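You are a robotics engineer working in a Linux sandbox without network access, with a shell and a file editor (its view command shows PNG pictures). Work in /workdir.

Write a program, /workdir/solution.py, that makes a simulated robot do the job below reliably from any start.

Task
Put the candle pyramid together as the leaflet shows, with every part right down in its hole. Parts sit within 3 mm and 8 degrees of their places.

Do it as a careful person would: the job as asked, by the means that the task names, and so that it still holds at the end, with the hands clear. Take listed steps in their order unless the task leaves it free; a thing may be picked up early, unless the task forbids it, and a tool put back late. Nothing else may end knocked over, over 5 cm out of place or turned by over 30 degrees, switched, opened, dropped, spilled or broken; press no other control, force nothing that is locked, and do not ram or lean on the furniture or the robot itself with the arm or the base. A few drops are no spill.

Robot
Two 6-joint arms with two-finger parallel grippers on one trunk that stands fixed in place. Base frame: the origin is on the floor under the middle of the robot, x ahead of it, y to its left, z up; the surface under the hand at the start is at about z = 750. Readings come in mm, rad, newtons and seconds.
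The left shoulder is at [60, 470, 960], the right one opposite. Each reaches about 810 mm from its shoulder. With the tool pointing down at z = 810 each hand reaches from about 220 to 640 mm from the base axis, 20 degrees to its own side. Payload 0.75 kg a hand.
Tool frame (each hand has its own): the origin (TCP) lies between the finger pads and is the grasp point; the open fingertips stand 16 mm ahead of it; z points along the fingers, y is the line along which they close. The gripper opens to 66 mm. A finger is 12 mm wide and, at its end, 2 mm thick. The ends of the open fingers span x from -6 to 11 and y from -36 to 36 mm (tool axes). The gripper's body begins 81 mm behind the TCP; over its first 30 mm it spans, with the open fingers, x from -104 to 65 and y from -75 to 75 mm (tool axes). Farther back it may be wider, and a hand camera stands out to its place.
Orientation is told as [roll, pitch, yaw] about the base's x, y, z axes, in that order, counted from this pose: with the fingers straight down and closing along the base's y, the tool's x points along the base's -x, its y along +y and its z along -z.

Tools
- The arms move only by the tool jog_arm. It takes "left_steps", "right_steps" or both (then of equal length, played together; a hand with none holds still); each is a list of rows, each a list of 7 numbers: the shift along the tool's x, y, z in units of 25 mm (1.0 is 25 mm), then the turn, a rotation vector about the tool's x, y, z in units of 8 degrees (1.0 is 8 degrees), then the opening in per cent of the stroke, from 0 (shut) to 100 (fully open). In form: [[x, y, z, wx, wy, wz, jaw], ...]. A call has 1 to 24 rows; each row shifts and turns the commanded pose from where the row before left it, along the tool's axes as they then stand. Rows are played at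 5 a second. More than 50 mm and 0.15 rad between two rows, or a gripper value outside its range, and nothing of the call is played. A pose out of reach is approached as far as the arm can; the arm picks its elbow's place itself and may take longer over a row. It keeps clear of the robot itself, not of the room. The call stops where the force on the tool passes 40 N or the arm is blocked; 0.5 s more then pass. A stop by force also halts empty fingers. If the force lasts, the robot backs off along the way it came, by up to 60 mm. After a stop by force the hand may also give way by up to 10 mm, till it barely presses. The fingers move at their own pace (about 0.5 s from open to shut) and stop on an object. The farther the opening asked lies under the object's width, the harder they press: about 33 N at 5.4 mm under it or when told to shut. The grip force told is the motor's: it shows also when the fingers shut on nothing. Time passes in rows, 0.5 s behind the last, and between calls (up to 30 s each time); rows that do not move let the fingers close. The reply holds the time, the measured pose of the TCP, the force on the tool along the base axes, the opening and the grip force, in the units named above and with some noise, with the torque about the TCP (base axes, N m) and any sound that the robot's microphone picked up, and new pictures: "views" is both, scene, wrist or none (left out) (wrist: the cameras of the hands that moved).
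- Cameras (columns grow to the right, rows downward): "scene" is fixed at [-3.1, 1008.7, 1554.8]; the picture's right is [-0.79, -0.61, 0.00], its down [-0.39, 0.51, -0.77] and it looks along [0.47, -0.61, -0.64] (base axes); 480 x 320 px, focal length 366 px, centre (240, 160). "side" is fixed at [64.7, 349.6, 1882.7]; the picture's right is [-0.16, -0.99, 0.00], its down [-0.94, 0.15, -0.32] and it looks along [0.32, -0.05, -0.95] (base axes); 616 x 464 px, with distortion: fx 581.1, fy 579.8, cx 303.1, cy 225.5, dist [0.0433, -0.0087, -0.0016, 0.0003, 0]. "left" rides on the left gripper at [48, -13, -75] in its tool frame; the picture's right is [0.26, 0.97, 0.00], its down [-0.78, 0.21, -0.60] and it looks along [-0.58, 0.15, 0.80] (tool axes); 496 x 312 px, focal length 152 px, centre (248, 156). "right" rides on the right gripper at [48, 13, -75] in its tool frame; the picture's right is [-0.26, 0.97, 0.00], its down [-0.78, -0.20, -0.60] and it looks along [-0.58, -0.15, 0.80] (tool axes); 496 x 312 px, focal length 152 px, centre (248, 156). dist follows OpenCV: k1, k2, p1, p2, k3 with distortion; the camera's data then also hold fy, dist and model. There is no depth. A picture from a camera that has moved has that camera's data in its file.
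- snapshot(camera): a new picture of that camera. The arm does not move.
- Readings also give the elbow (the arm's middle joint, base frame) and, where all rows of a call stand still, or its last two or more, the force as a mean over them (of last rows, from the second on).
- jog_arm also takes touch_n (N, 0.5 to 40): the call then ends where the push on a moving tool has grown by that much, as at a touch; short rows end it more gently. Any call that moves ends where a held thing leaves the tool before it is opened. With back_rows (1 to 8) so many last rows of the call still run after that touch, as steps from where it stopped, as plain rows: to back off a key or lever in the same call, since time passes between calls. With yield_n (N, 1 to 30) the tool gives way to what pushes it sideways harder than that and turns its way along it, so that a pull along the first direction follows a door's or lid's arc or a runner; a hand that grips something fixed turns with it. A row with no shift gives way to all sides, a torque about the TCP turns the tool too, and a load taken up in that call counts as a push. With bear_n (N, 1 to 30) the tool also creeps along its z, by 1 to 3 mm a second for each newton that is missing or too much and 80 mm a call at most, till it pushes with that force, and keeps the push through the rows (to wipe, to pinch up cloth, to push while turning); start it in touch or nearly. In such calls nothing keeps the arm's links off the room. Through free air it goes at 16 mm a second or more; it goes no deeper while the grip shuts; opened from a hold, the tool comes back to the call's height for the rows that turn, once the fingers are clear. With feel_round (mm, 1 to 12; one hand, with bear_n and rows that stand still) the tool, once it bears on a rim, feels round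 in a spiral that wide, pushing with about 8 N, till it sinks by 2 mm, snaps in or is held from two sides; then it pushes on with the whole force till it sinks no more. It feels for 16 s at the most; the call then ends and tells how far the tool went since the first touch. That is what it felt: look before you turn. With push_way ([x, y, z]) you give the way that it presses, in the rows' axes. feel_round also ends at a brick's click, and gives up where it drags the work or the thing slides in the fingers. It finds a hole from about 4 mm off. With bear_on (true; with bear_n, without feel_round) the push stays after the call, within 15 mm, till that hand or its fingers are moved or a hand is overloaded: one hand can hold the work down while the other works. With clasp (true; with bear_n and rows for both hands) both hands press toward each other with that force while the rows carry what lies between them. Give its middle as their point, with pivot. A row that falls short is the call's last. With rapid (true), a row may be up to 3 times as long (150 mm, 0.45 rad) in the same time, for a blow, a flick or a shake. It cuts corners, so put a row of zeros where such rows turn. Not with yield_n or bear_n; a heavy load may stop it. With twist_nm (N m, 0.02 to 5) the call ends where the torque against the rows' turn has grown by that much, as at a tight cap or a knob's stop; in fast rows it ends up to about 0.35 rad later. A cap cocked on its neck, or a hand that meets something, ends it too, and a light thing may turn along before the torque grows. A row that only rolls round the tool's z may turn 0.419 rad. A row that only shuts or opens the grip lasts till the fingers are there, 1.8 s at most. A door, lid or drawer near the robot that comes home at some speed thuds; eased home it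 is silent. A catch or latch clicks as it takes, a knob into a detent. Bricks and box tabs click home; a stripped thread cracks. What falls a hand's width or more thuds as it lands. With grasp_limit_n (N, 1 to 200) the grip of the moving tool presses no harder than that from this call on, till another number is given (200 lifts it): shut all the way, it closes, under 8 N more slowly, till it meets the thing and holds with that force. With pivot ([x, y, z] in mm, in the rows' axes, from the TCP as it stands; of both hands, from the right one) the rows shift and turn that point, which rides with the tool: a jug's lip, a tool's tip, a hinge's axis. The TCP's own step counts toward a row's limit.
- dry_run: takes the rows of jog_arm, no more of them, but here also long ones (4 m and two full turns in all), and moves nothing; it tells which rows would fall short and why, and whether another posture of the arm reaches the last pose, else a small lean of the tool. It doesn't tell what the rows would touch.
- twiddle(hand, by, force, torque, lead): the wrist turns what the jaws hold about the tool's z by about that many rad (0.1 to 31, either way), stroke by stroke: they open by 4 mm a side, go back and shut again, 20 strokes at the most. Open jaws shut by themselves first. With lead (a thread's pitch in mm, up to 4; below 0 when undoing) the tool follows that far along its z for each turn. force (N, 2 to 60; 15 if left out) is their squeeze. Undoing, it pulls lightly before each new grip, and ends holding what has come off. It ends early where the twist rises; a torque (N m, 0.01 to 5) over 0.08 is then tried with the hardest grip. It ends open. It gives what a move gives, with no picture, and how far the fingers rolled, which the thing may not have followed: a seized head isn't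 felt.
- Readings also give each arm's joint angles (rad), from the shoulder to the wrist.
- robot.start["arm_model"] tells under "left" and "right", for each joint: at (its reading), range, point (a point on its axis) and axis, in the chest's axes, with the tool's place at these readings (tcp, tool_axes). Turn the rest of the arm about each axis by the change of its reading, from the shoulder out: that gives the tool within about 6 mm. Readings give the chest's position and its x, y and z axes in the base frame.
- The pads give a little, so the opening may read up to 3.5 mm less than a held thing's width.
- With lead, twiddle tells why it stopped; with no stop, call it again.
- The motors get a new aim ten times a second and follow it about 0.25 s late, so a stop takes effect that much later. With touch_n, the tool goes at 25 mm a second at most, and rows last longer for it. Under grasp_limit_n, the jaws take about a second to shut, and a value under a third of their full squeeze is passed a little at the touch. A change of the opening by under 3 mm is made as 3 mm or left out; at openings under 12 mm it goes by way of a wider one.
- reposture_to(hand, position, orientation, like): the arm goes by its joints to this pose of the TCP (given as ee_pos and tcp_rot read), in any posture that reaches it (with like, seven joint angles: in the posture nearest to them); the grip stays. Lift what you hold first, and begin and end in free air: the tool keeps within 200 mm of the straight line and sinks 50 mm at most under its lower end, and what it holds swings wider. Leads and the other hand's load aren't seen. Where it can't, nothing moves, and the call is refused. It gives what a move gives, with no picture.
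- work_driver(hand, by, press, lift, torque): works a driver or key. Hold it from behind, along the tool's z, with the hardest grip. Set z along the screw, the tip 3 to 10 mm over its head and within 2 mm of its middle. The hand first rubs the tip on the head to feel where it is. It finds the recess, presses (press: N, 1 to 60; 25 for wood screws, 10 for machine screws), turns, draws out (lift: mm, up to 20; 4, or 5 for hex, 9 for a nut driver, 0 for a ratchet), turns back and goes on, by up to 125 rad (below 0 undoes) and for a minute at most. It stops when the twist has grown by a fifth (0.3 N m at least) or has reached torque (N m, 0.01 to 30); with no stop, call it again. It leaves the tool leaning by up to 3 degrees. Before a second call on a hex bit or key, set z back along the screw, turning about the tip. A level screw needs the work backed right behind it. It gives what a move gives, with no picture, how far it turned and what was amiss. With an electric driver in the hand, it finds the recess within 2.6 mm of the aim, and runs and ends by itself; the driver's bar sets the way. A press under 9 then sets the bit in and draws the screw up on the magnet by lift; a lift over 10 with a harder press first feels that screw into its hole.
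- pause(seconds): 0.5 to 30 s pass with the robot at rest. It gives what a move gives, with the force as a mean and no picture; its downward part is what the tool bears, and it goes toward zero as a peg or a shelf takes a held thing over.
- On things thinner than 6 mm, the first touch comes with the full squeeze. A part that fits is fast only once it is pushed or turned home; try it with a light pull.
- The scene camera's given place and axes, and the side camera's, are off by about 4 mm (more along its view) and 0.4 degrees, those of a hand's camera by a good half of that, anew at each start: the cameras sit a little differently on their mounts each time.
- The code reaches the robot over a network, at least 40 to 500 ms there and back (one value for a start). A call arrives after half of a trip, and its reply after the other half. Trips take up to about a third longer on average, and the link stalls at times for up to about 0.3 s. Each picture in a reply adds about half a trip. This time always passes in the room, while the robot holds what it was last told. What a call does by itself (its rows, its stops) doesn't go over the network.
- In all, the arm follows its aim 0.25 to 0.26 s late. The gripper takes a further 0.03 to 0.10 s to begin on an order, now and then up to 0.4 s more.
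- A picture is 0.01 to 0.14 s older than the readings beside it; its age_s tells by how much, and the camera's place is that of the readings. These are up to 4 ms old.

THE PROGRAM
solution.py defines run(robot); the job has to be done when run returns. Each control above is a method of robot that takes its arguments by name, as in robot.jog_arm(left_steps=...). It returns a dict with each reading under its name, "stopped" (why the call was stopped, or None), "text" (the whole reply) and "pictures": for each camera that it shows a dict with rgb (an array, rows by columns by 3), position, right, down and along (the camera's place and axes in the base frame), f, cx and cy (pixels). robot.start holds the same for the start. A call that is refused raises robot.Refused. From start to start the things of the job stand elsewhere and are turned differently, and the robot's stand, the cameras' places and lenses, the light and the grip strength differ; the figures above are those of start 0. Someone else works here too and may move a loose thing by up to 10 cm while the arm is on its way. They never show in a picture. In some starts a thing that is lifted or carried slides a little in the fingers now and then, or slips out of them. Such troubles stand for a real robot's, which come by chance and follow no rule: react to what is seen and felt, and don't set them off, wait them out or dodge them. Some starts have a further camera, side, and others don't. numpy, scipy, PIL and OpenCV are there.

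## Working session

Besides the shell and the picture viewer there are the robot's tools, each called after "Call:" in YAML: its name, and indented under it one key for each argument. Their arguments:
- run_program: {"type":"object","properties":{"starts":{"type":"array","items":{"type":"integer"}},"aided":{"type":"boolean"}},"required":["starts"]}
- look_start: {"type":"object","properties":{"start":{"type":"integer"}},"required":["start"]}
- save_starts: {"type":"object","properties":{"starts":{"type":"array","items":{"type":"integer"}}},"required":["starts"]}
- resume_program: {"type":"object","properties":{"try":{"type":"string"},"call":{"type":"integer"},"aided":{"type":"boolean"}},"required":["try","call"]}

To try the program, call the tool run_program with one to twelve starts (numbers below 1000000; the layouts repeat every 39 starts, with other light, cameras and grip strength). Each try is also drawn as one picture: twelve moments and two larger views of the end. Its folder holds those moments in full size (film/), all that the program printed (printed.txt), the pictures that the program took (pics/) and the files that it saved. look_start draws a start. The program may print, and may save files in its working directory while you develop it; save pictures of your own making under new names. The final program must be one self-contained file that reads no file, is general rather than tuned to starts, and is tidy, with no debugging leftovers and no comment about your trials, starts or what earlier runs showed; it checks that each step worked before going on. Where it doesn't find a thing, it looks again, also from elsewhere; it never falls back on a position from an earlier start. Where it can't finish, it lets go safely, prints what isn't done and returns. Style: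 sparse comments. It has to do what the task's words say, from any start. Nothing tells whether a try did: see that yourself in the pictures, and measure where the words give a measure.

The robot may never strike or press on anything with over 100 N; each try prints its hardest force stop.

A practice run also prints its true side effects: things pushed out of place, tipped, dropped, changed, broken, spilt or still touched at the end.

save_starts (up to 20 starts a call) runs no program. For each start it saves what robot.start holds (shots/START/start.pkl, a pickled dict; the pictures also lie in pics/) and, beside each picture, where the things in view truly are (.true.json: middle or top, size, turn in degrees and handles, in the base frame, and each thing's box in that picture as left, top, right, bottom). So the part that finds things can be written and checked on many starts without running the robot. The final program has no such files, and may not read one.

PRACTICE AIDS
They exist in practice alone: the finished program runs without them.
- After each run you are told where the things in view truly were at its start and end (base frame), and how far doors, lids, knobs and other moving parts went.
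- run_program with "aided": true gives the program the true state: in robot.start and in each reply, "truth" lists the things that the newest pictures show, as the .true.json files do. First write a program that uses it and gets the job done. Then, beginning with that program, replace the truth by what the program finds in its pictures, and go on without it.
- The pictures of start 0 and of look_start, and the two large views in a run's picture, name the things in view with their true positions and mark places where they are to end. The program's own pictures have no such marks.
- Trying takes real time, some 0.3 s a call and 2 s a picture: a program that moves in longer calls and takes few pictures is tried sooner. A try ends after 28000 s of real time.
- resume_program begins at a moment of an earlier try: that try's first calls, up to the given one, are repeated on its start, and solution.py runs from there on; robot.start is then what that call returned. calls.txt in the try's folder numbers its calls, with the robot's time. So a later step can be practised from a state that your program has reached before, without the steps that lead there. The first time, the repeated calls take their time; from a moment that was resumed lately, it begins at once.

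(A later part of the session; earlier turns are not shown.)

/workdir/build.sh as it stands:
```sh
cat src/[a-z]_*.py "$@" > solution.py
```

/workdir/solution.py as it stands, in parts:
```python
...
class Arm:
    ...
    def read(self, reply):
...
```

Call:
run_program:
  starts: [159,168,170,171,174,176,180,182,185,187,193,194]
  aided: true

```text
start 159: the program ran to its end; ended at 113 s after 52 calls; force stops 0; side effects: none; picture: runs/041_start159/film.png
truly, at the start (base frame, mm): snow disc middle [335.0, 148.0, 785.0], turned -97.0 degrees; wooden fir middle [485.0, 453.0, 794.0], turned -172.0 degrees; wooden snowman middle [452.0, 372.0, 793.0], turned 171.0 degrees; turned post middle [360.0, 410.0, 838.0], turned -90.0 degrees; pyramid candle middle [360.0, -5.0, 797.0], turned -90.0 degrees; turned post middle [440.0, 410.0, 838.0], turned -90.0 degrees; pyramid candle middle [436.0, -7.0, 798.0], turned -95.0 degrees; turned post middle [520.0, 410.0, 838.0], turned -90.0 degrees; pyramid candle middle [523.0, -8.0, 798.0], turned -84.0 degrees; turned post middle [600.0, 410.0, 838.0], turned -90.0 degrees; pyramid candle middle [600.0, -5.0, 797.0], turned -90.0 degrees; cross frame middle [635.0, 534.0, 767.0], turned -48.0 degrees; hub shaft middle [483.0, -111.0, 829.0], turned 86.0 degrees; wooden vane middle [340.0, 544.0, 777.0], turned 90.0 degrees; wooden vane middle [430.0, 545.0, 777.0], turned 90.0 degrees; wooden vane middle [340.0, -125.0, 777.0], turned -90.0 degrees
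truly, at the end (base frame, mm): snow disc middle [335.0, 148.0, 785.0], turned -97.0 degrees; wooden fir middle [485.0, 453.0, 794.0], turned -172.0 degrees; wooden snowman middle [452.0, 372.0, 793.0], turned 171.0 degrees; turned post middle [360.0, 410.0, 838.0], turned -90.0 degrees; pyramid candle middle [360.0, -5.0, 797.0], turned -90.0 degrees; turned post middle [440.0, 410.0, 838.0], turned -90.0 degrees; pyramid candle middle [436.0, -7.0, 798.0], turned -95.0 degrees; turned post middle [520.0, 410.0, 838.0], turned -90.0 degrees; pyramid candle middle [523.0, -8.0, 798.0], turned -84.0 degrees; turned post middle [600.0, 410.0, 838.0], turned -90.0 degrees; pyramid candle middle [600.0, -5.0, 797.0], turned -90.0 degrees; cross frame middle [635.0, 534.0, 767.0], turned -48.0 degrees; hub shaft middle [483.0, -111.0, 829.0], turned 86.0 degrees; wooden vane middle [340.0, 544.0, 777.0], turned 90.0 degrees; wooden vane middle [430.0, 545.0, 777.0], turned 90.0 degrees; wooden vane middle [340.0, -125.0, 777.0], turned -90.0 degrees
trouble: unsupported operand type(s) for -: 'float' and 'list'
trouble: unsupported operand type(s) for -: 'float' and 'list'
trouble: unsupported operand type(s) for -: 'float' and 'list'
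trouble: unsupported operand type(s) for -: 'float' and 'list'
trouble: unsupported operand type(s) for -: 'float' and 'list'
trouble: unsupported operand type(s) for -: 'float' and 'list'
trouble: unsupported operand type(s) for -: 'float' and 'list'
not done: 4 x post

start 168: the program ran to its end; ended at 94 s after 45 calls; force stops 0; side effects: none; picture: runs/041_start168/film.png
truly, at the start (base frame, mm): snow disc middle [355.0, 155.0, 787.0], turned -90.0 degrees; wooden fir middle [299.0, 371.0, 794.0], turned -112.0 degrees; wooden snowman middle [298.0, 262.0, 793.0], turned -55.0 degrees; turned post middle [360.0, 460.0, 838.0], turned -90.0 degrees; pyramid candle middle [360.0, 45.0, 797.0], turned -90.0 degrees; turned post middle [440.0, 460.0, 838.0], turned -90.0 degrees; pyramid candle middle [440.0, 45.0, 797.0], turned -90.0 degrees; turned post middle [520.0, 460.0, 838.0], turned -90.0 degrees; pyramid candle middle [520.0, 45.0, 797.0], turned -90.0 degrees; turned post middle [600.0, 460.0, 838.0], turned -90.0 degrees; pyramid candle middle [600.0, 45.0, 797.0], turned -90.0 degrees; cross frame middle [575.0, 577.0, 767.0], turned -136.0 degrees; hub shaft middle [548.0, 119.0, 795.0], turned -128.0 degrees; wooden vane middle [284.0, 632.0, 763.0], turned 70.0 degrees; wooden vane middle [430.0, 594.0, 777.0], turned 90.0 degrees; wooden vane middle [340.0, -75.0, 777.0], turned -90.0 degrees
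truly, at the end (base frame, mm): snow disc middle [355.0, 155.0, 787.0], turned -90.0 degrees; wooden fir middle [299.0, 371.0, 794.0], turned -112.0 degrees; wooden snowman middle [298.0, 262.0, 793.0], turned -55.0 degrees; turned post middle [360.0, 460.0, 838.0], turned -90.0 degrees; pyramid candle middle [360.0, 45.0, 797.0], turned -90.0 degrees; turned post middle [440.0, 460.0, 838.0], turned -90.0 degrees; pyramid candle middle [440.0, 45.0, 797.0], turned -90.0 degrees; turned post middle [520.0, 460.0, 838.0], turned -90.0 degrees; pyramid candle middle [520.0, 45.0, 797.0], turned -90.0 degrees; turned post middle [600.0, 460.0, 838.0], turned -90.0 degrees; pyramid candle middle [600.0, 45.0, 797.0], turned -90.0 degrees; cross frame middle [575.0, 577.0, 767.0], turned -136.0 degrees; hub shaft middle [548.0, 119.0, 795.0], turned -128.0 degrees; wooden vane middle [284.0, 632.0, 763.0], turned 70.0 degrees; wooden vane middle [430.0, 594.0, 777.0], turned 90.0 degrees; wooden vane middle [340.0, -75.0, 777.0], turned -90.0 degrees
trouble: unsupported operand type(s) for -: 'float' and 'list'
trouble: unsupported operand type(s) for -: 'float' and 'list'
trouble: unsupported operand type(s) for -: 'float' and 'list'
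trouble: unsupported operand type(s) for -: 'float' and 'list'
trouble: unsupported operand type(s) for -: 'float' and 'list'
trouble: unsupported operand type(s) for -: 'float' and 'list'
trouble: unsupported operand type(s) for -: 'float' and 'list'
not done: 4 x post

start 170: the program ran to its end; ended at 107 s after 45 calls; force stops 0; side effects: none; picture: runs/041_start170/film.png
truly, at the start (base frame, mm): snow disc middle [298.0, 121.0, 783.0], turned -47.0 degrees; wooden fir middle [389.0, 242.0, 774.0], turned 99.0 degrees; wooden snowman middle [340.0, 453.0, 793.0], turned 120.0 degrees; turned post middle [360.0, 410.0, 838.0], turned -90.0 degrees; pyramid candle middle [360.0, -5.0, 797.0], turned -90.0 degrees; turned post middle [440.0, 410.0, 838.0], turned -90.0 degrees; pyramid candle middle [440.0, -5.0, 797.0], turned -90.0 degrees; turned post middle [520.0, 410.0, 838.0], turned -90.0 degrees; pyramid candle middle [520.0, -5.0, 797.0], turned -90.0 degrees; turned post middle [600.0, 410.0, 838.0], turned -90.0 degrees; pyramid candle middle [600.0, -5.0, 797.0], turned -90.0 degrees; cross frame middle [608.0, 563.0, 767.0], turned 45.0 degrees; hub shaft middle [564.0, 79.0, 795.0], turned -72.0 degrees; wooden vane middle [313.0, 544.0, 764.0], turned 40.0 degrees; wooden vane middle [430.0, 544.0, 777.0], turned 90.0 degrees; wooden vane middle [311.0, -153.0, 764.0], turned -52.0 degrees
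truly, at the end (base frame, mm): snow disc middle [298.0, 121.0, 783.0], turned -47.0 degrees; wooden fir middle [389.0, 242.0, 774.0], turned 99.0 degrees; wooden snowman middle [340.0, 453.0, 793.0], turned 120.0 degrees; turned post middle [360.0, 410.0, 838.0], turned -90.0 degrees; pyramid candle middle [360.0, -5.0, 797.0], turned -90.0 degrees; turned post middle [440.0, 410.0, 838.0], turned -90.0 degrees; pyramid candle middle [440.0, -5.0, 797.0], turned -90.0 degrees; turned post middle [520.0, 410.0, 838.0], turned -90.0 degrees; pyramid candle middle [520.0, -5.0, 797.0], turned -90.0 degrees; turned post middle [600.0, 410.0, 838.0], turned -90.0 degrees; pyramid candle middle [600.0, -5.0, 797.0], turned -90.0 degrees; cross frame middle [608.0, 563.0, 767.0], turned 45.0 degrees; hub shaft middle [564.0, 79.0, 795.0], turned -72.0 degrees; wooden vane middle [313.0, 544.0, 764.0], turned 40.0 degrees; wooden vane middle [430.0, 544.0, 777.0], turned 90.0 degrees; wooden vane middle [311.0, -153.0, 764.0], turned -52.0 degrees
trouble: unsupported operand type(s) for -: 'float' and 'list'
trouble: unsupported operand type(s) for -: 'float' and 'list'
trouble: unsupported operand type(s) for -: 'float' and 'list'
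trouble: unsupported operand type(s) for -: 'float' and 'list'
trouble: unsupported operand type(s) for -: 'float' and 'list'
trouble: unsupported operand type(s) for -: 'float' and 'list'
trouble: unsupported operand type(s) for -: 'float' and 'list'
not done: 4 x post

start 171: the program ran to its end; ended at 147 s after 65 calls; force stops 0; side effects: none; picture: runs/041_start171/film.png
truly, at the start (base frame, mm): snow disc middle [300.0, 129.0, 783.0], turned -91.0 degrees; wooden fir middle [306.0, 47.0, 794.0], turned 130.0 degrees; wooden snowman middle [337.0, 237.0, 793.0], turned 66.0 degrees; turned post middle [360.0, 460.0, 838.0], turned -90.0 degrees; pyramid candle middle [360.0, 45.0, 797.0], turned -90.0 degrees; turned post middle [440.0, 460.0, 838.0], turned -90.0 degrees; pyramid candle middle [440.0, 45.0, 797.0], turned -90.0 degrees; turned post middle [520.0, 460.0, 838.0], turned -90.0 degrees; pyramid candle middle [517.0, 42.0, 798.0], turned -96.0 degrees; turned post middle [600.0, 460.0, 838.0], turned -90.0 degrees; pyramid candle middle [600.0, 45.0, 797.0], turned -90.0 degrees; cross frame middle [611.0, 576.0, 767.0], turned 40.0 degrees; hub shaft middle [518.0, 127.0, 829.0], turned -58.0 degrees; wooden vane middle [332.0, 403.0, 764.0], turned -9.0 degrees; wooden vane middle [430.0, 594.0, 777.0], turned 90.0 degrees; wooden vane middle [340.0, -75.0, 777.0], turned -90.0 degrees
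truly, at the end (base frame, mm): snow disc middle [300.0, 129.0, 783.0], turned -91.0 degrees; wooden fir middle [306.0, 47.0, 794.0], turned 130.0 degrees; wooden snowman middle [337.0, 237.0, 793.0], turned 66.0 degrees; turned post middle [360.0, 460.0, 838.0], turned -90.0 degrees; pyramid candle middle [360.0, 45.0, 797.0], turned -90.0 degrees; turned post middle [440.0, 460.0, 838.0], turned -90.0 degrees; pyramid candle middle [440.0, 45.0, 797.0], turned -90.0 degrees; turned post middle [520.0, 460.0, 838.0], turned -90.0 degrees; pyramid candle middle [517.0, 42.0, 798.0], turned -96.0 degrees; turned post middle [600.0, 460.0, 838.0], turned -90.0 degrees; pyramid candle middle [600.0, 45.0, 797.0], turned -90.0 degrees; cross frame middle [611.0, 576.0, 767.0], turned 40.0 degrees; hub shaft middle [518.0, 127.0, 829.0], turned -58.0 degrees; wooden vane middle [332.0, 403.0, 764.0], turned -9.0 degrees; wooden vane middle [430.0, 594.0, 777.0], turned 90.0 degrees; wooden vane middle [340.0, -75.0, 777.0], turned -90.0 degrees
trouble: unsupported operand type(s) for -: 'float' and 'list'
trouble: unsupported operand type(s) for -: 'float' and 'list'
trouble: unsupported operand type(s) for -: 'float' and 'list'
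trouble: unsupported operand type(s) for -: 'float' and 'list'
trouble: unsupported operand type(s) for -: 'float' and 'list'
trouble: unsupported operand type(s) for -: 'float' and 'list'
trouble: unsupported operand type(s) for -: 'float' and 'list'
not done: 4 x post

start 174: the program ran to its end; ended at 84 s after 45 calls; force stops 0; side effects: none; picture: runs/041_start174/film.png
truly, at the start (base frame, mm): snow disc middle [355.0, 105.0, 787.0], turned -90.0 degrees; wooden fir middle [306.0, 198.0, 794.0], turned 130.0 degrees; wooden snowman middle [335.0, 350.0, 793.0], turned -152.0 degrees; turned post middle [360.0, 410.0, 838.0], turned -90.0 degrees; pyramid candle middle [360.0, -5.0, 797.0], turned -90.0 degrees; turned post middle [440.0, 410.0, 838.0], turned -90.0 degrees; pyramid candle middle [440.0, -5.0, 797.0], turned -90.0 degrees; turned post middle [520.0, 410.0, 838.0], turned -90.0 degrees; pyramid candle middle [520.0, -5.0, 797.0], turned -90.0 degrees; turned post middle [600.0, 410.0, 838.0], turned -90.0 degrees; pyramid candle middle [600.0, -5.0, 797.0], turned -90.0 degrees; cross frame middle [599.0, 541.0, 767.0], turned -152.0 degrees; hub shaft middle [589.0, 63.0, 848.0], turned -90.0 degrees; wooden vane middle [318.0, 588.0, 764.0], turned 35.0 degrees; wooden vane middle [430.0, 544.0, 777.0], turned 90.0 degrees; wooden vane middle [312.0, -158.0, 764.0], turned 39.0 degrees
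truly, at the end (base frame, mm): snow disc middle [355.0, 105.0, 787.0], turned -90.0 degrees; wooden fir middle [306.0, 198.0, 794.0], turned 130.0 degrees; wooden snowman middle [335.0, 350.0, 793.0], turned -152.0 degrees; turned post middle [360.0, 410.0, 838.0], turned -90.0 degrees; pyramid candle middle [360.0, -5.0, 797.0], turned -90.0 degrees; turned post middle [440.0, 410.0, 838.0], turned -90.0 degrees; pyramid candle middle [440.0, -5.0, 797.0], turned -90.0 degrees; turned post middle [520.0, 410.0, 838.0], turned -90.0 degrees; pyramid candle middle [520.0, -5.0, 797.0], turned -90.0 degrees; turned post middle [600.0, 410.0, 838.0], turned -90.0 degrees; pyramid candle middle [600.0, -5.0, 797.0], turned -90.0 degrees; cross frame middle [599.0, 541.0, 767.0], turned -152.0 degrees; hub shaft middle [589.0, 63.0, 848.0], turned -90.0 degrees; wooden vane middle [318.0, 588.0, 764.0], turned 35.0 degrees; wooden vane middle [430.0, 544.0, 777.0], turned 90.0 degrees; wooden vane middle [312.0, -158.0, 764.0], turned 39.0 degrees
trouble: unsupported operand type(s) for -: 'float' and 'list'
trouble: unsupported operand type(s) for -: 'float' and 'list'
trouble: unsupported operand type(s) for -: 'float' and 'list'
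trouble: unsupported operand type(s) for -: 'float' and 'list'
trouble: unsupported operand type(s) for -: 'float' and 'list'
trouble: unsupported operand type(s) for -: 'float' and 'list'
trouble: unsupported operand type(s) for -: 'float' and 'list'
not done: 4 x post

start 176: the program ran to its end; ended at 94 s after 45 calls; force stops 0; side effects: none; picture: runs/041_start176/film.png
truly, at the start (base frame, mm): snow disc middle [452.0, 71.0, 786.0], turned -87.0 degrees; wooden fir middle [321.0, 395.0, 794.0], turned 96.0 degrees; wooden snowman middle [349.0, 46.0, 793.0], turned 137.0 degrees; turned post middle [360.0, 410.0, 838.0], turned -90.0 degrees; pyramid candle middle [360.0, -5.0, 797.0], turned -90.0 degrees; turned post middle [440.0, 410.0, 838.0], turned -90.0 degrees; pyramid candle middle [440.0, -5.0, 797.0], turned -90.0 degrees; turned post middle [520.0, 410.0, 838.0], turned -90.0 degrees; pyramid candle middle [520.0, -5.0, 797.0], turned -90.0 degrees; turned post middle [600.0, 410.0, 838.0], turned -90.0 degrees; pyramid candle middle [600.0, -5.0, 797.0], turned -90.0 degrees; cross frame middle [580.0, 590.0, 767.0], turned -2.0 degrees; hub shaft middle [589.0, 64.0, 848.0], turned -90.0 degrees; wooden vane middle [340.0, 544.0, 777.0], turned 90.0 degrees; wooden vane middle [430.0, 545.0, 777.0], turned 90.0 degrees; wooden vane middle [340.0, -125.0, 777.0], turned -90.0 degrees
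truly, at the end (base frame, mm): snow disc middle [452.0, 71.0, 786.0], turned -87.0 degrees; wooden fir middle [321.0, 395.0, 794.0], turned 96.0 degrees; wooden snowman middle [349.0, 46.0, 793.0], turned 137.0 degrees; turned post middle [360.0, 410.0, 838.0], turned -90.0 degrees; pyramid candle middle [360.0, -5.0, 797.0], turned -90.0 degrees; turned post middle [440.0, 410.0, 838.0], turned -90.0 degrees; pyramid candle middle [440.0, -5.0, 797.0], turned -90.0 degrees; turned post middle [520.0, 410.0, 838.0], turned -90.0 degrees; pyramid candle middle [520.0, -5.0, 797.0], turned -90.0 degrees; turned post middle [600.0, 410.0, 838.0], turned -90.0 degrees; pyramid candle middle [600.0, -5.0, 797.0], turned -90.0 degrees; cross frame middle [580.0, 590.0, 767.0], turned -2.0 degrees; hub shaft middle [589.0, 64.0, 848.0], turned -90.0 degrees; wooden vane middle [340.0, 544.0, 777.0], turned 90.0 degrees; wooden vane middle [430.0, 545.0, 777.0], turned 90.0 degrees; wooden vane middle [340.0, -125.0, 777.0], turned -90.0 degrees
trouble: unsupported operand type(s) for -: 'float' and 'list'
trouble: unsupported operand type(s) for -: 'float' and 'list'
trouble: unsupported operand type(s) for -: 'float' and 'list'
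trouble: unsupported operand type(s) for -: 'float' and 'list'
trouble: unsupported operand type(s) for -: 'float' and 'list'
trouble: unsupported operand type(s) for -: 'float' and 'list'
trouble: unsupported operand type(s) for -: 'float' and 'list'
not done: 4 x post

start 180: the program ran to its end; ended at 106 s after 45 calls; force stops 0; side effects: none; picture: runs/041_start180/film.png
truly, at the start (base frame, mm): snow disc middle [355.0, 146.0, 785.0], turned 179.0 degrees; wooden fir middle [483.0, 510.0, 794.0], turned -9.0 degrees; wooden snowman middle [307.0, 261.0, 793.0], turned 38.0 degrees; turned post middle [360.0, 410.0, 838.0], turned -90.0 degrees; pyramid candle middle [360.0, -5.0, 797.0], turned -90.0 degrees; turned post middle [440.0, 410.0, 838.0], turned -90.0 degrees; pyramid candle middle [440.0, -5.0, 797.0], turned -90.0 degrees; turned post middle [520.0, 410.0, 838.0], turned -90.0 degrees; pyramid candle middle [520.0, -5.0, 797.0], turned -90.0 degrees; turned post middle [600.0, 410.0, 838.0], turned -90.0 degrees; pyramid candle middle [600.0, -5.0, 797.0], turned -90.0 degrees; cross frame middle [620.0, 602.0, 767.0], turned -8.0 degrees; hub shaft middle [496.0, 74.0, 795.0], turned 38.0 degrees; wooden vane middle [340.0, 544.0, 777.0], turned 90.0 degrees; wooden vane middle [430.0, 544.0, 777.0], turned 90.0 degrees; wooden vane middle [323.0, -154.0, 764.0], turned -6.0 degrees
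truly, at the end (base frame, mm): snow disc middle [355.0, 146.0, 785.0], turned 179.0 degrees; wooden fir middle [483.0, 510.0, 794.0], turned -9.0 degrees; wooden snowman middle [307.0, 261.0, 793.0], turned 38.0 degrees; turned post middle [360.0, 410.0, 838.0], turned -90.0 degrees; pyramid candle middle [360.0, -5.0, 797.0], turned -90.0 degrees; turned post middle [440.0, 410.0, 838.0], turned -90.0 degrees; pyramid candle middle [440.0, -5.0, 797.0], turned -90.0 degrees; turned post middle [520.0, 410.0, 838.0], turned -90.0 degrees; pyramid candle middle [520.0, -5.0, 797.0], turned -90.0 degrees; turned post middle [600.0, 410.0, 838.0], turned -90.0 degrees; pyramid candle middle [600.0, -5.0, 797.0], turned -90.0 degrees; cross frame middle [620.0, 602.0, 767.0], turned -8.0 degrees; hub shaft middle [496.0, 74.0, 795.0], turned 38.0 degrees; wooden vane middle [340.0, 544.0, 777.0], turned 90.0 degrees; wooden vane middle [430.0, 544.0, 777.0], turned 90.0 degrees; wooden vane middle [323.0, -154.0, 764.0], turned -6.0 degrees
trouble: unsupported operand type(s) for -: 'float' and 'list'
trouble: unsupported operand type(s) for -: 'float' and 'list'
trouble: unsupported operand type(s) for -: 'float' and 'list'
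trouble: unsupported operand type(s) for -: 'float' and 'list'
trouble: unsupported operand type(s) for -: 'float' and 'list'
trouble: unsupported operand type(s) for -: 'float' and 'list'
trouble: unsupported operand type(s) for -: 'float' and 'list'
not done: 4 x post

start 182: the program ran to its end; ended at 109 s after 50 calls; force stops 0; side effects: none; picture: runs/041_start182/film.png
truly, at the start (base frame, mm): snow disc middle [336.0, 82.0, 787.0], turned 23.0 degrees; wooden fir middle [315.0, 356.0, 794.0], turned 3.0 degrees; wooden snowman middle [312.0, 207.0, 793.0], turned 46.0 degrees; turned post middle [360.0, 410.0, 838.0], turned -90.0 degrees; pyramid candle middle [360.0, -5.0, 797.0], turned -90.0 degrees; turned post middle [440.0, 410.0, 838.0], turned -90.0 degrees; pyramid candle middle [416.0, -54.0, 769.0], turned -87.0 degrees; turned post middle [520.0, 410.0, 838.0], turned -90.0 degrees; pyramid candle middle [522.0, -8.0, 798.0], turned -91.0 degrees; turned post middle [600.0, 410.0, 838.0], turned -90.0 degrees; pyramid candle middle [600.0, -5.0, 797.0], turned -90.0 degrees; cross frame middle [541.0, 607.0, 767.0], turned -164.0 degrees; hub shaft middle [508.0, 2.0, 784.0], turned -26.0 degrees; wooden vane middle [340.0, 544.0, 777.0], turned 90.0 degrees; wooden vane middle [430.0, 545.0, 777.0], turned 90.0 degrees; wooden vane middle [340.0, -125.0, 777.0], turned -90.0 degrees
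truly, at the end (base frame, mm): snow disc middle [336.0, 82.0, 787.0], turned 23.0 degrees; wooden fir middle [315.0, 356.0, 794.0], turned 3.0 degrees; wooden snowman middle [312.0, 207.0, 793.0], turned 46.0 degrees; turned post middle [360.0, 410.0, 838.0], turned -90.0 degrees; pyramid candle middle [360.0, -5.0, 797.0], turned -90.0 degrees; turned post middle [440.0, 410.0, 838.0], turned -90.0 degrees; pyramid candle middle [416.0, -54.0, 769.0], turned -87.0 degrees; turned post middle [520.0, 410.0, 838.0], turned -90.0 degrees; pyramid candle middle [522.0, -8.0, 798.0], turned -91.0 degrees; turned post middle [600.0, 410.0, 838.0], turned -90.0 degrees; pyramid candle middle [600.0, -5.0, 797.0], turned -90.0 degrees; cross frame middle [541.0, 607.0, 767.0], turned -164.0 degrees; hub shaft middle [508.0, 2.0, 784.0], turned -26.0 degrees; wooden vane middle [340.0, 544.0, 777.0], turned 90.0 degrees; wooden vane middle [430.0, 545.0, 777.0], turned 90.0 degrees; wooden vane middle [340.0, -125.0, 777.0], turned -90.0 degrees
trouble: unsupported operand type(s) for -: 'float' and 'list'
trouble: unsupported operand type(s) for -: 'float' and 'list'
trouble: unsupported operand type(s) for -: 'float' and 'list'
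trouble: unsupported operand type(s) for -: 'float' and 'list'
trouble: unsupported operand type(s) for -: 'float' and 'list'
trouble: unsupported operand type(s) for -: 'float' and 'list'
trouble: unsupported operand type(s) for -: 'float' and 'list'
not done: 4 x post

start 185: the program ran to its end; ended at 90 s after 45 calls; force stops 0; side effects: none; picture: runs/041_start185/film.png
truly, at the start (base frame, mm): snow disc middle [296.0, 101.0, 783.0], turned -64.0 degrees; wooden fir middle [387.0, 250.0, 774.0], turned -93.0 degrees; wooden snowman middle [300.0, -10.0, 793.0], turned 76.0 degrees; turned post middle [360.0, 410.0, 838.0], turned -90.0 degrees; pyramid candle middle [360.0, -5.0, 797.0], turned -90.0 degrees; turned post middle [440.0, 410.0, 838.0], turned -90.0 degrees; pyramid candle middle [440.0, -5.0, 797.0], turned -90.0 degrees; turned post middle [520.0, 410.0, 838.0], turned -90.0 degrees; pyramid candle middle [520.0, -5.0, 797.0], turned -90.0 degrees; turned post middle [600.0, 410.0, 838.0], turned -90.0 degrees; pyramid candle middle [600.0, -5.0, 797.0], turned -90.0 degrees; cross frame middle [574.0, 532.0, 767.0], turned 10.0 degrees; hub shaft middle [484.0, 64.0, 789.0], turned -92.0 degrees; wooden vane middle [340.0, 544.0, 777.0], turned 90.0 degrees; wooden vane middle [430.0, 545.0, 777.0], turned 90.0 degrees; wooden vane middle [340.0, -125.0, 777.0], turned -90.0 degrees
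truly, at the end (base frame, mm): snow disc middle [296.0, 101.0, 783.0], turned -64.0 degrees; wooden fir middle [387.0, 250.0, 774.0], turned -93.0 degrees; wooden snowman middle [300.0, -10.0, 793.0], turned 76.0 degrees; turned post middle [360.0, 410.0, 838.0], turned -90.0 degrees; pyramid candle middle [360.0, -5.0, 797.0], turned -90.0 degrees; turned post middle [440.0, 410.0, 838.0], turned -90.0 degrees; pyramid candle middle [440.0, -5.0, 797.0], turned -90.0 degrees; turned post middle [520.0, 410.0, 838.0], turned -90.0 degrees; pyramid candle middle [520.0, -5.0, 797.0], turned -90.0 degrees; turned post middle [600.0, 410.0, 838.0], turned -90.0 degrees; pyramid candle middle [600.0, -5.0, 797.0], turned -90.0 degrees; cross frame middle [574.0, 532.0, 767.0], turned 10.0 degrees; hub shaft middle [484.0, 64.0, 789.0], turned -92.0 degrees; wooden vane middle [340.0, 544.0, 777.0], turned 90.0 degrees; wooden vane middle [430.0, 545.0, 777.0], turned 90.0 degrees; wooden vane middle [340.0, -125.0, 777.0], turned -90.0 degrees
trouble: unsupported operand type(s) for -: 'float' and 'list'
trouble: unsupported operand type(s) for -: 'float' and 'list'
trouble: unsupported operand type(s) for -: 'float' and 'list'
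trouble: unsupported operand type(s) for -: 'float' and 'list'
trouble: unsupported operand type(s) for -: 'float' and 'list'
trouble: unsupported operand type(s) for -: 'float' and 'list'
trouble: unsupported operand type(s) for -: 'float' and 'list'
not done: 4 x post

start 187: the program ran to its end; ended at 123 s after 58 calls; force stops 0; side effects: none; picture: runs/041_start187/film.png
truly, at the start (base frame, mm): snow disc middle [315.0, 129.0, 784.0], turned -103.0 degrees; wooden fir middle [390.0, 259.0, 774.0], turned -86.0 degrees; wooden snowman middle [477.0, 103.0, 793.0], turned -57.0 degrees; turned post middle [360.0, 410.0, 838.0], turned -90.0 degrees; pyramid candle middle [360.0, -5.0, 797.0], turned -90.0 degrees; turned post middle [440.0, 410.0, 838.0], turned -90.0 degrees; pyramid candle middle [441.0, -5.0, 797.0], turned -90.0 degrees; turned post middle [520.0, 410.0, 838.0], turned -90.0 degrees; pyramid candle middle [522.0, -8.0, 798.0], turned -89.0 degrees; turned post middle [600.0, 410.0, 838.0], turned -90.0 degrees; pyramid candle middle [600.0, -5.0, 797.0], turned -90.0 degrees; cross frame middle [587.0, 605.0, 767.0], turned 61.0 degrees; hub shaft middle [486.0, -40.0, 828.0], turned -36.0 degrees; wooden vane middle [340.0, 544.0, 777.0], turned 90.0 degrees; wooden vane middle [430.0, 545.0, 777.0], turned 90.0 degrees; wooden vane middle [340.0, -125.0, 777.0], turned -90.0 degrees
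truly, at the end (base frame, mm): snow disc middle [315.0, 129.0, 784.0], turned -103.0 degrees; wooden fir middle [390.0, 259.0, 774.0], turned -86.0 degrees; wooden snowman middle [477.0, 103.0, 793.0], turned -57.0 degrees; turned post middle [360.0, 410.0, 838.0], turned -90.0 degrees; pyramid candle middle [360.0, -5.0, 797.0], turned -90.0 degrees; turned post middle [440.0, 410.0, 838.0], turned -90.0 degrees; pyramid candle middle [441.0, -5.0, 797.0], turned -90.0 degrees; turned post middle [520.0, 410.0, 838.0], turned -90.0 degrees; pyramid candle middle [522.0, -8.0, 798.0], turned -89.0 degrees; turned post middle [600.0, 410.0, 838.0], turned -90.0 degrees; pyramid candle middle [600.0, -5.0, 797.0], turned -90.0 degrees; cross frame middle [587.0, 605.0, 767.0], turned 61.0 degrees; hub shaft middle [486.0, -40.0, 828.0], turned -36.0 degrees; wooden vane middle [340.0, 544.0, 777.0], turned 90.0 degrees; wooden vane middle [430.0, 545.0, 777.0], turned 90.0 degrees; wooden vane middle [340.0, -125.0, 777.0], turned -90.0 degrees
trouble: unsupported operand type(s) for -: 'float' and 'list'
trouble: unsupported operand type(s) for -: 'float' and 'list'
trouble: unsupported operand type(s) for -: 'float' and 'list'
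trouble: unsupported operand type(s) for -: 'float' and 'list'
trouble: unsupported operand type(s) for -: 'float' and 'list'
trouble: unsupported operand type(s) for -: 'float' and 'list'
trouble: unsupported operand type(s) for -: 'float' and 'list'
not done: 4 x post

start 193: the program ran to its end; ended at 87 s after 45 calls; force stops 0; side effects: none; picture: runs/041_start193/film.png
truly, at the start (base frame, mm): snow disc middle [355.0, 105.0, 787.0], turned -90.0 degrees; wooden fir middle [378.0, 254.0, 794.0], turned -52.0 degrees; wooden snowman middle [456.0, 51.0, 793.0], turned 110.0 degrees; turned post middle [360.0, 410.0, 838.0], turned -90.0 degrees; pyramid candle middle [360.0, -5.0, 797.0], turned -90.0 degrees; turned post middle [440.0, 410.0, 838.0], turned -90.0 degrees; pyramid candle middle [440.0, -5.0, 797.0], turned -90.0 degrees; turned post middle [520.0, 410.0, 838.0], turned -90.0 degrees; pyramid candle middle [520.0, -5.0, 797.0], turned -90.0 degrees; turned post middle [600.0, 410.0, 838.0], turned -90.0 degrees; pyramid candle middle [600.0, -5.0, 797.0], turned -90.0 degrees; cross frame middle [556.0, 536.0, 767.0], turned 76.0 degrees; hub shaft middle [589.0, 63.0, 848.0], turned -90.0 degrees; wooden vane middle [340.0, 544.0, 777.0], turned 90.0 degrees; wooden vane middle [430.0, 544.0, 777.0], turned 90.0 degrees; wooden vane middle [340.0, -125.0, 777.0], turned -90.0 degrees
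truly, at the end (base frame, mm): snow disc middle [355.0, 105.0, 787.0], turned -90.0 degrees; wooden fir middle [378.0, 254.0, 794.0], turned -52.0 degrees; wooden snowman middle [456.0, 51.0, 793.0], turned 110.0 degrees; turned post middle [360.0, 410.0, 838.0], turned -90.0 degrees; pyramid candle middle [360.0, -5.0, 797.0], turned -90.0 degrees; turned post middle [440.0, 410.0, 838.0], turned -90.0 degrees; pyramid candle middle [440.0, -5.0, 797.0], turned -90.0 degrees; turned post middle [520.0, 410.0, 838.0], turned -90.0 degrees; pyramid candle middle [520.0, -5.0, 797.0], turned -90.0 degrees; turned post middle [600.0, 410.0, 838.0], turned -90.0 degrees; pyramid candle middle [600.0, -5.0, 797.0], turned -90.0 degrees; cross frame middle [556.0, 536.0, 767.0], turned 76.0 degrees; hub shaft middle [589.0, 63.0, 848.0], turned -90.0 degrees; wooden vane middle [340.0, 544.0, 777.0], turned 90.0 degrees; wooden vane middle [430.0, 544.0, 777.0], turned 90.0 degrees; wooden vane middle [340.0, -125.0, 777.0], turned -90.0 degrees
trouble: unsupported operand type(s) for -: 'float' and 'list'
trouble: unsupported operand type(s) for -: 'float' and 'list'
trouble: unsupported operand type(s) for -: 'float' and 'list'
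trouble: unsupported operand type(s) for -: 'float' and 'list'
trouble: unsupported operand type(s) for -: 'float' and 'list'
trouble: unsupported operand type(s) for -: 'float' and 'list'
trouble: unsupported operand type(s) for -: 'float' and 'list'
not done: 4 x post

start 194: the program ran to its end; ended at 97 s after 45 calls; force stops 0; side effects: none; picture: runs/041_start194/film.png
truly, at the start (base frame, mm): snow disc middle [355.0, 105.0, 787.0], turned -90.0 degrees; wooden fir middle [305.0, 420.0, 794.0], turned -28.0 degrees; wooden snowman middle [442.0, 94.0, 793.0], turned -45.0 degrees; turned post middle [360.0, 410.0, 838.0], turned -90.0 degrees; pyramid candle middle [360.0, -5.0, 797.0], turned -90.0 degrees; turned post middle [440.0, 410.0, 838.0], turned -90.0 degrees; pyramid candle middle [440.0, -5.0, 797.0], turned -90.0 degrees; turned post middle [520.0, 410.0, 838.0], turned -90.0 degrees; pyramid candle middle [520.0, -5.0, 797.0], turned -90.0 degrees; turned post middle [600.0, 410.0, 838.0], turned -90.0 degrees; pyramid candle middle [600.0, -5.0, 797.0], turned -90.0 degrees; cross frame middle [590.0, 538.0, 767.0], turned -132.0 degrees; hub shaft middle [589.0, 64.0, 848.0], turned -90.0 degrees; wooden vane middle [340.0, 544.0, 777.0], turned 90.0 degrees; wooden vane middle [430.0, 545.0, 777.0], turned 90.0 degrees; wooden vane middle [301.0, -86.0, 767.0], turned -59.0 degrees
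truly, at the end (base frame, mm): snow disc middle [355.0, 105.0, 787.0], turned -90.0 degrees; wooden fir middle [305.0, 420.0, 794.0], turned -28.0 degrees; wooden snowman middle [442.0, 94.0, 793.0], turned -45.0 degrees; turned post middle [360.0, 410.0, 838.0], turned -90.0 degrees; pyramid candle middle [360.0, -5.0, 797.0], turned -90.0 degrees; turned post middle [440.0, 410.0, 838.0], turned -90.0 degrees; pyramid candle middle [440.0, -5.0, 797.0], turned -90.0 degrees; turned post middle [520.0, 410.0, 838.0], turned -90.0 degrees; pyramid candle middle [520.0, -5.0, 797.0], turned -90.0 degrees; turned post middle [600.0, 410.0, 838.0], turned -90.0 degrees; pyramid candle middle [600.0, -5.0, 797.0], turned -90.0 degrees; cross frame middle [590.0, 538.0, 767.0], turned -132.0 degrees; hub shaft middle [589.0, 64.0, 848.0], turned -90.0 degrees; wooden vane middle [340.0, 544.0, 777.0], turned 90.0 degrees; wooden vane middle [430.0, 545.0, 777.0], turned 90.0 degrees; wooden vane middle [301.0, -86.0, 767.0], turned -59.0 degrees
trouble: unsupported operand type(s) for -: 'float' and 'list'
trouble: unsupported operand type(s) for -: 'float' and 'list'
trouble: unsupported operand type(s) for -: 'float' and 'list'
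trouble: unsupported operand type(s) for -: 'float' and 'list'
trouble: unsupported operand type(s) for -: 'float' and 'list'
trouble: unsupported operand type(s) for -: 'float' and 'list'
trouble: unsupported operand type(s) for -: 'float' and 'list'
not done: 4 x post
```

```bash
cd /workdir && grep -n "_T0\|_step\b\|_square\|_exp\b\|_run2\|_time\b" dev_trace.py dev_log.py | cut -c1-160; sed -i 's/_T0/_X0/g; s/_time\b/_xtime/g; s/_step\b/_xstep/g; s/_square/_xsquare/g' dev_exp.py && grep -n "_xsteps\|_steps" dev_exp.py | cut -c1-150; sh build.sh dev_trace.py dev_log.py dev_exp.py && python -c "exec(open('solution.py').read())"; grep -n "square" dev_trace.py
```

```text
dev_trace.py:4:_T0 = _T.time()
dev_trace.py:43:      lambda c, p, s: _say('== take', p.kind.name, s.arm.side[0], (inv(c.kit.T) @ p.world())[:3, 3].round(), 'tilt', round(_tilt(p.world())), 'g
19:        cell.call('jog_arm', **{arm.side + '_steps': [[0] * 6 + [w / 0.66] for w in ws]})
57:_wrap(Insertion, 'square', None, lambda i: _say(' square'))
```

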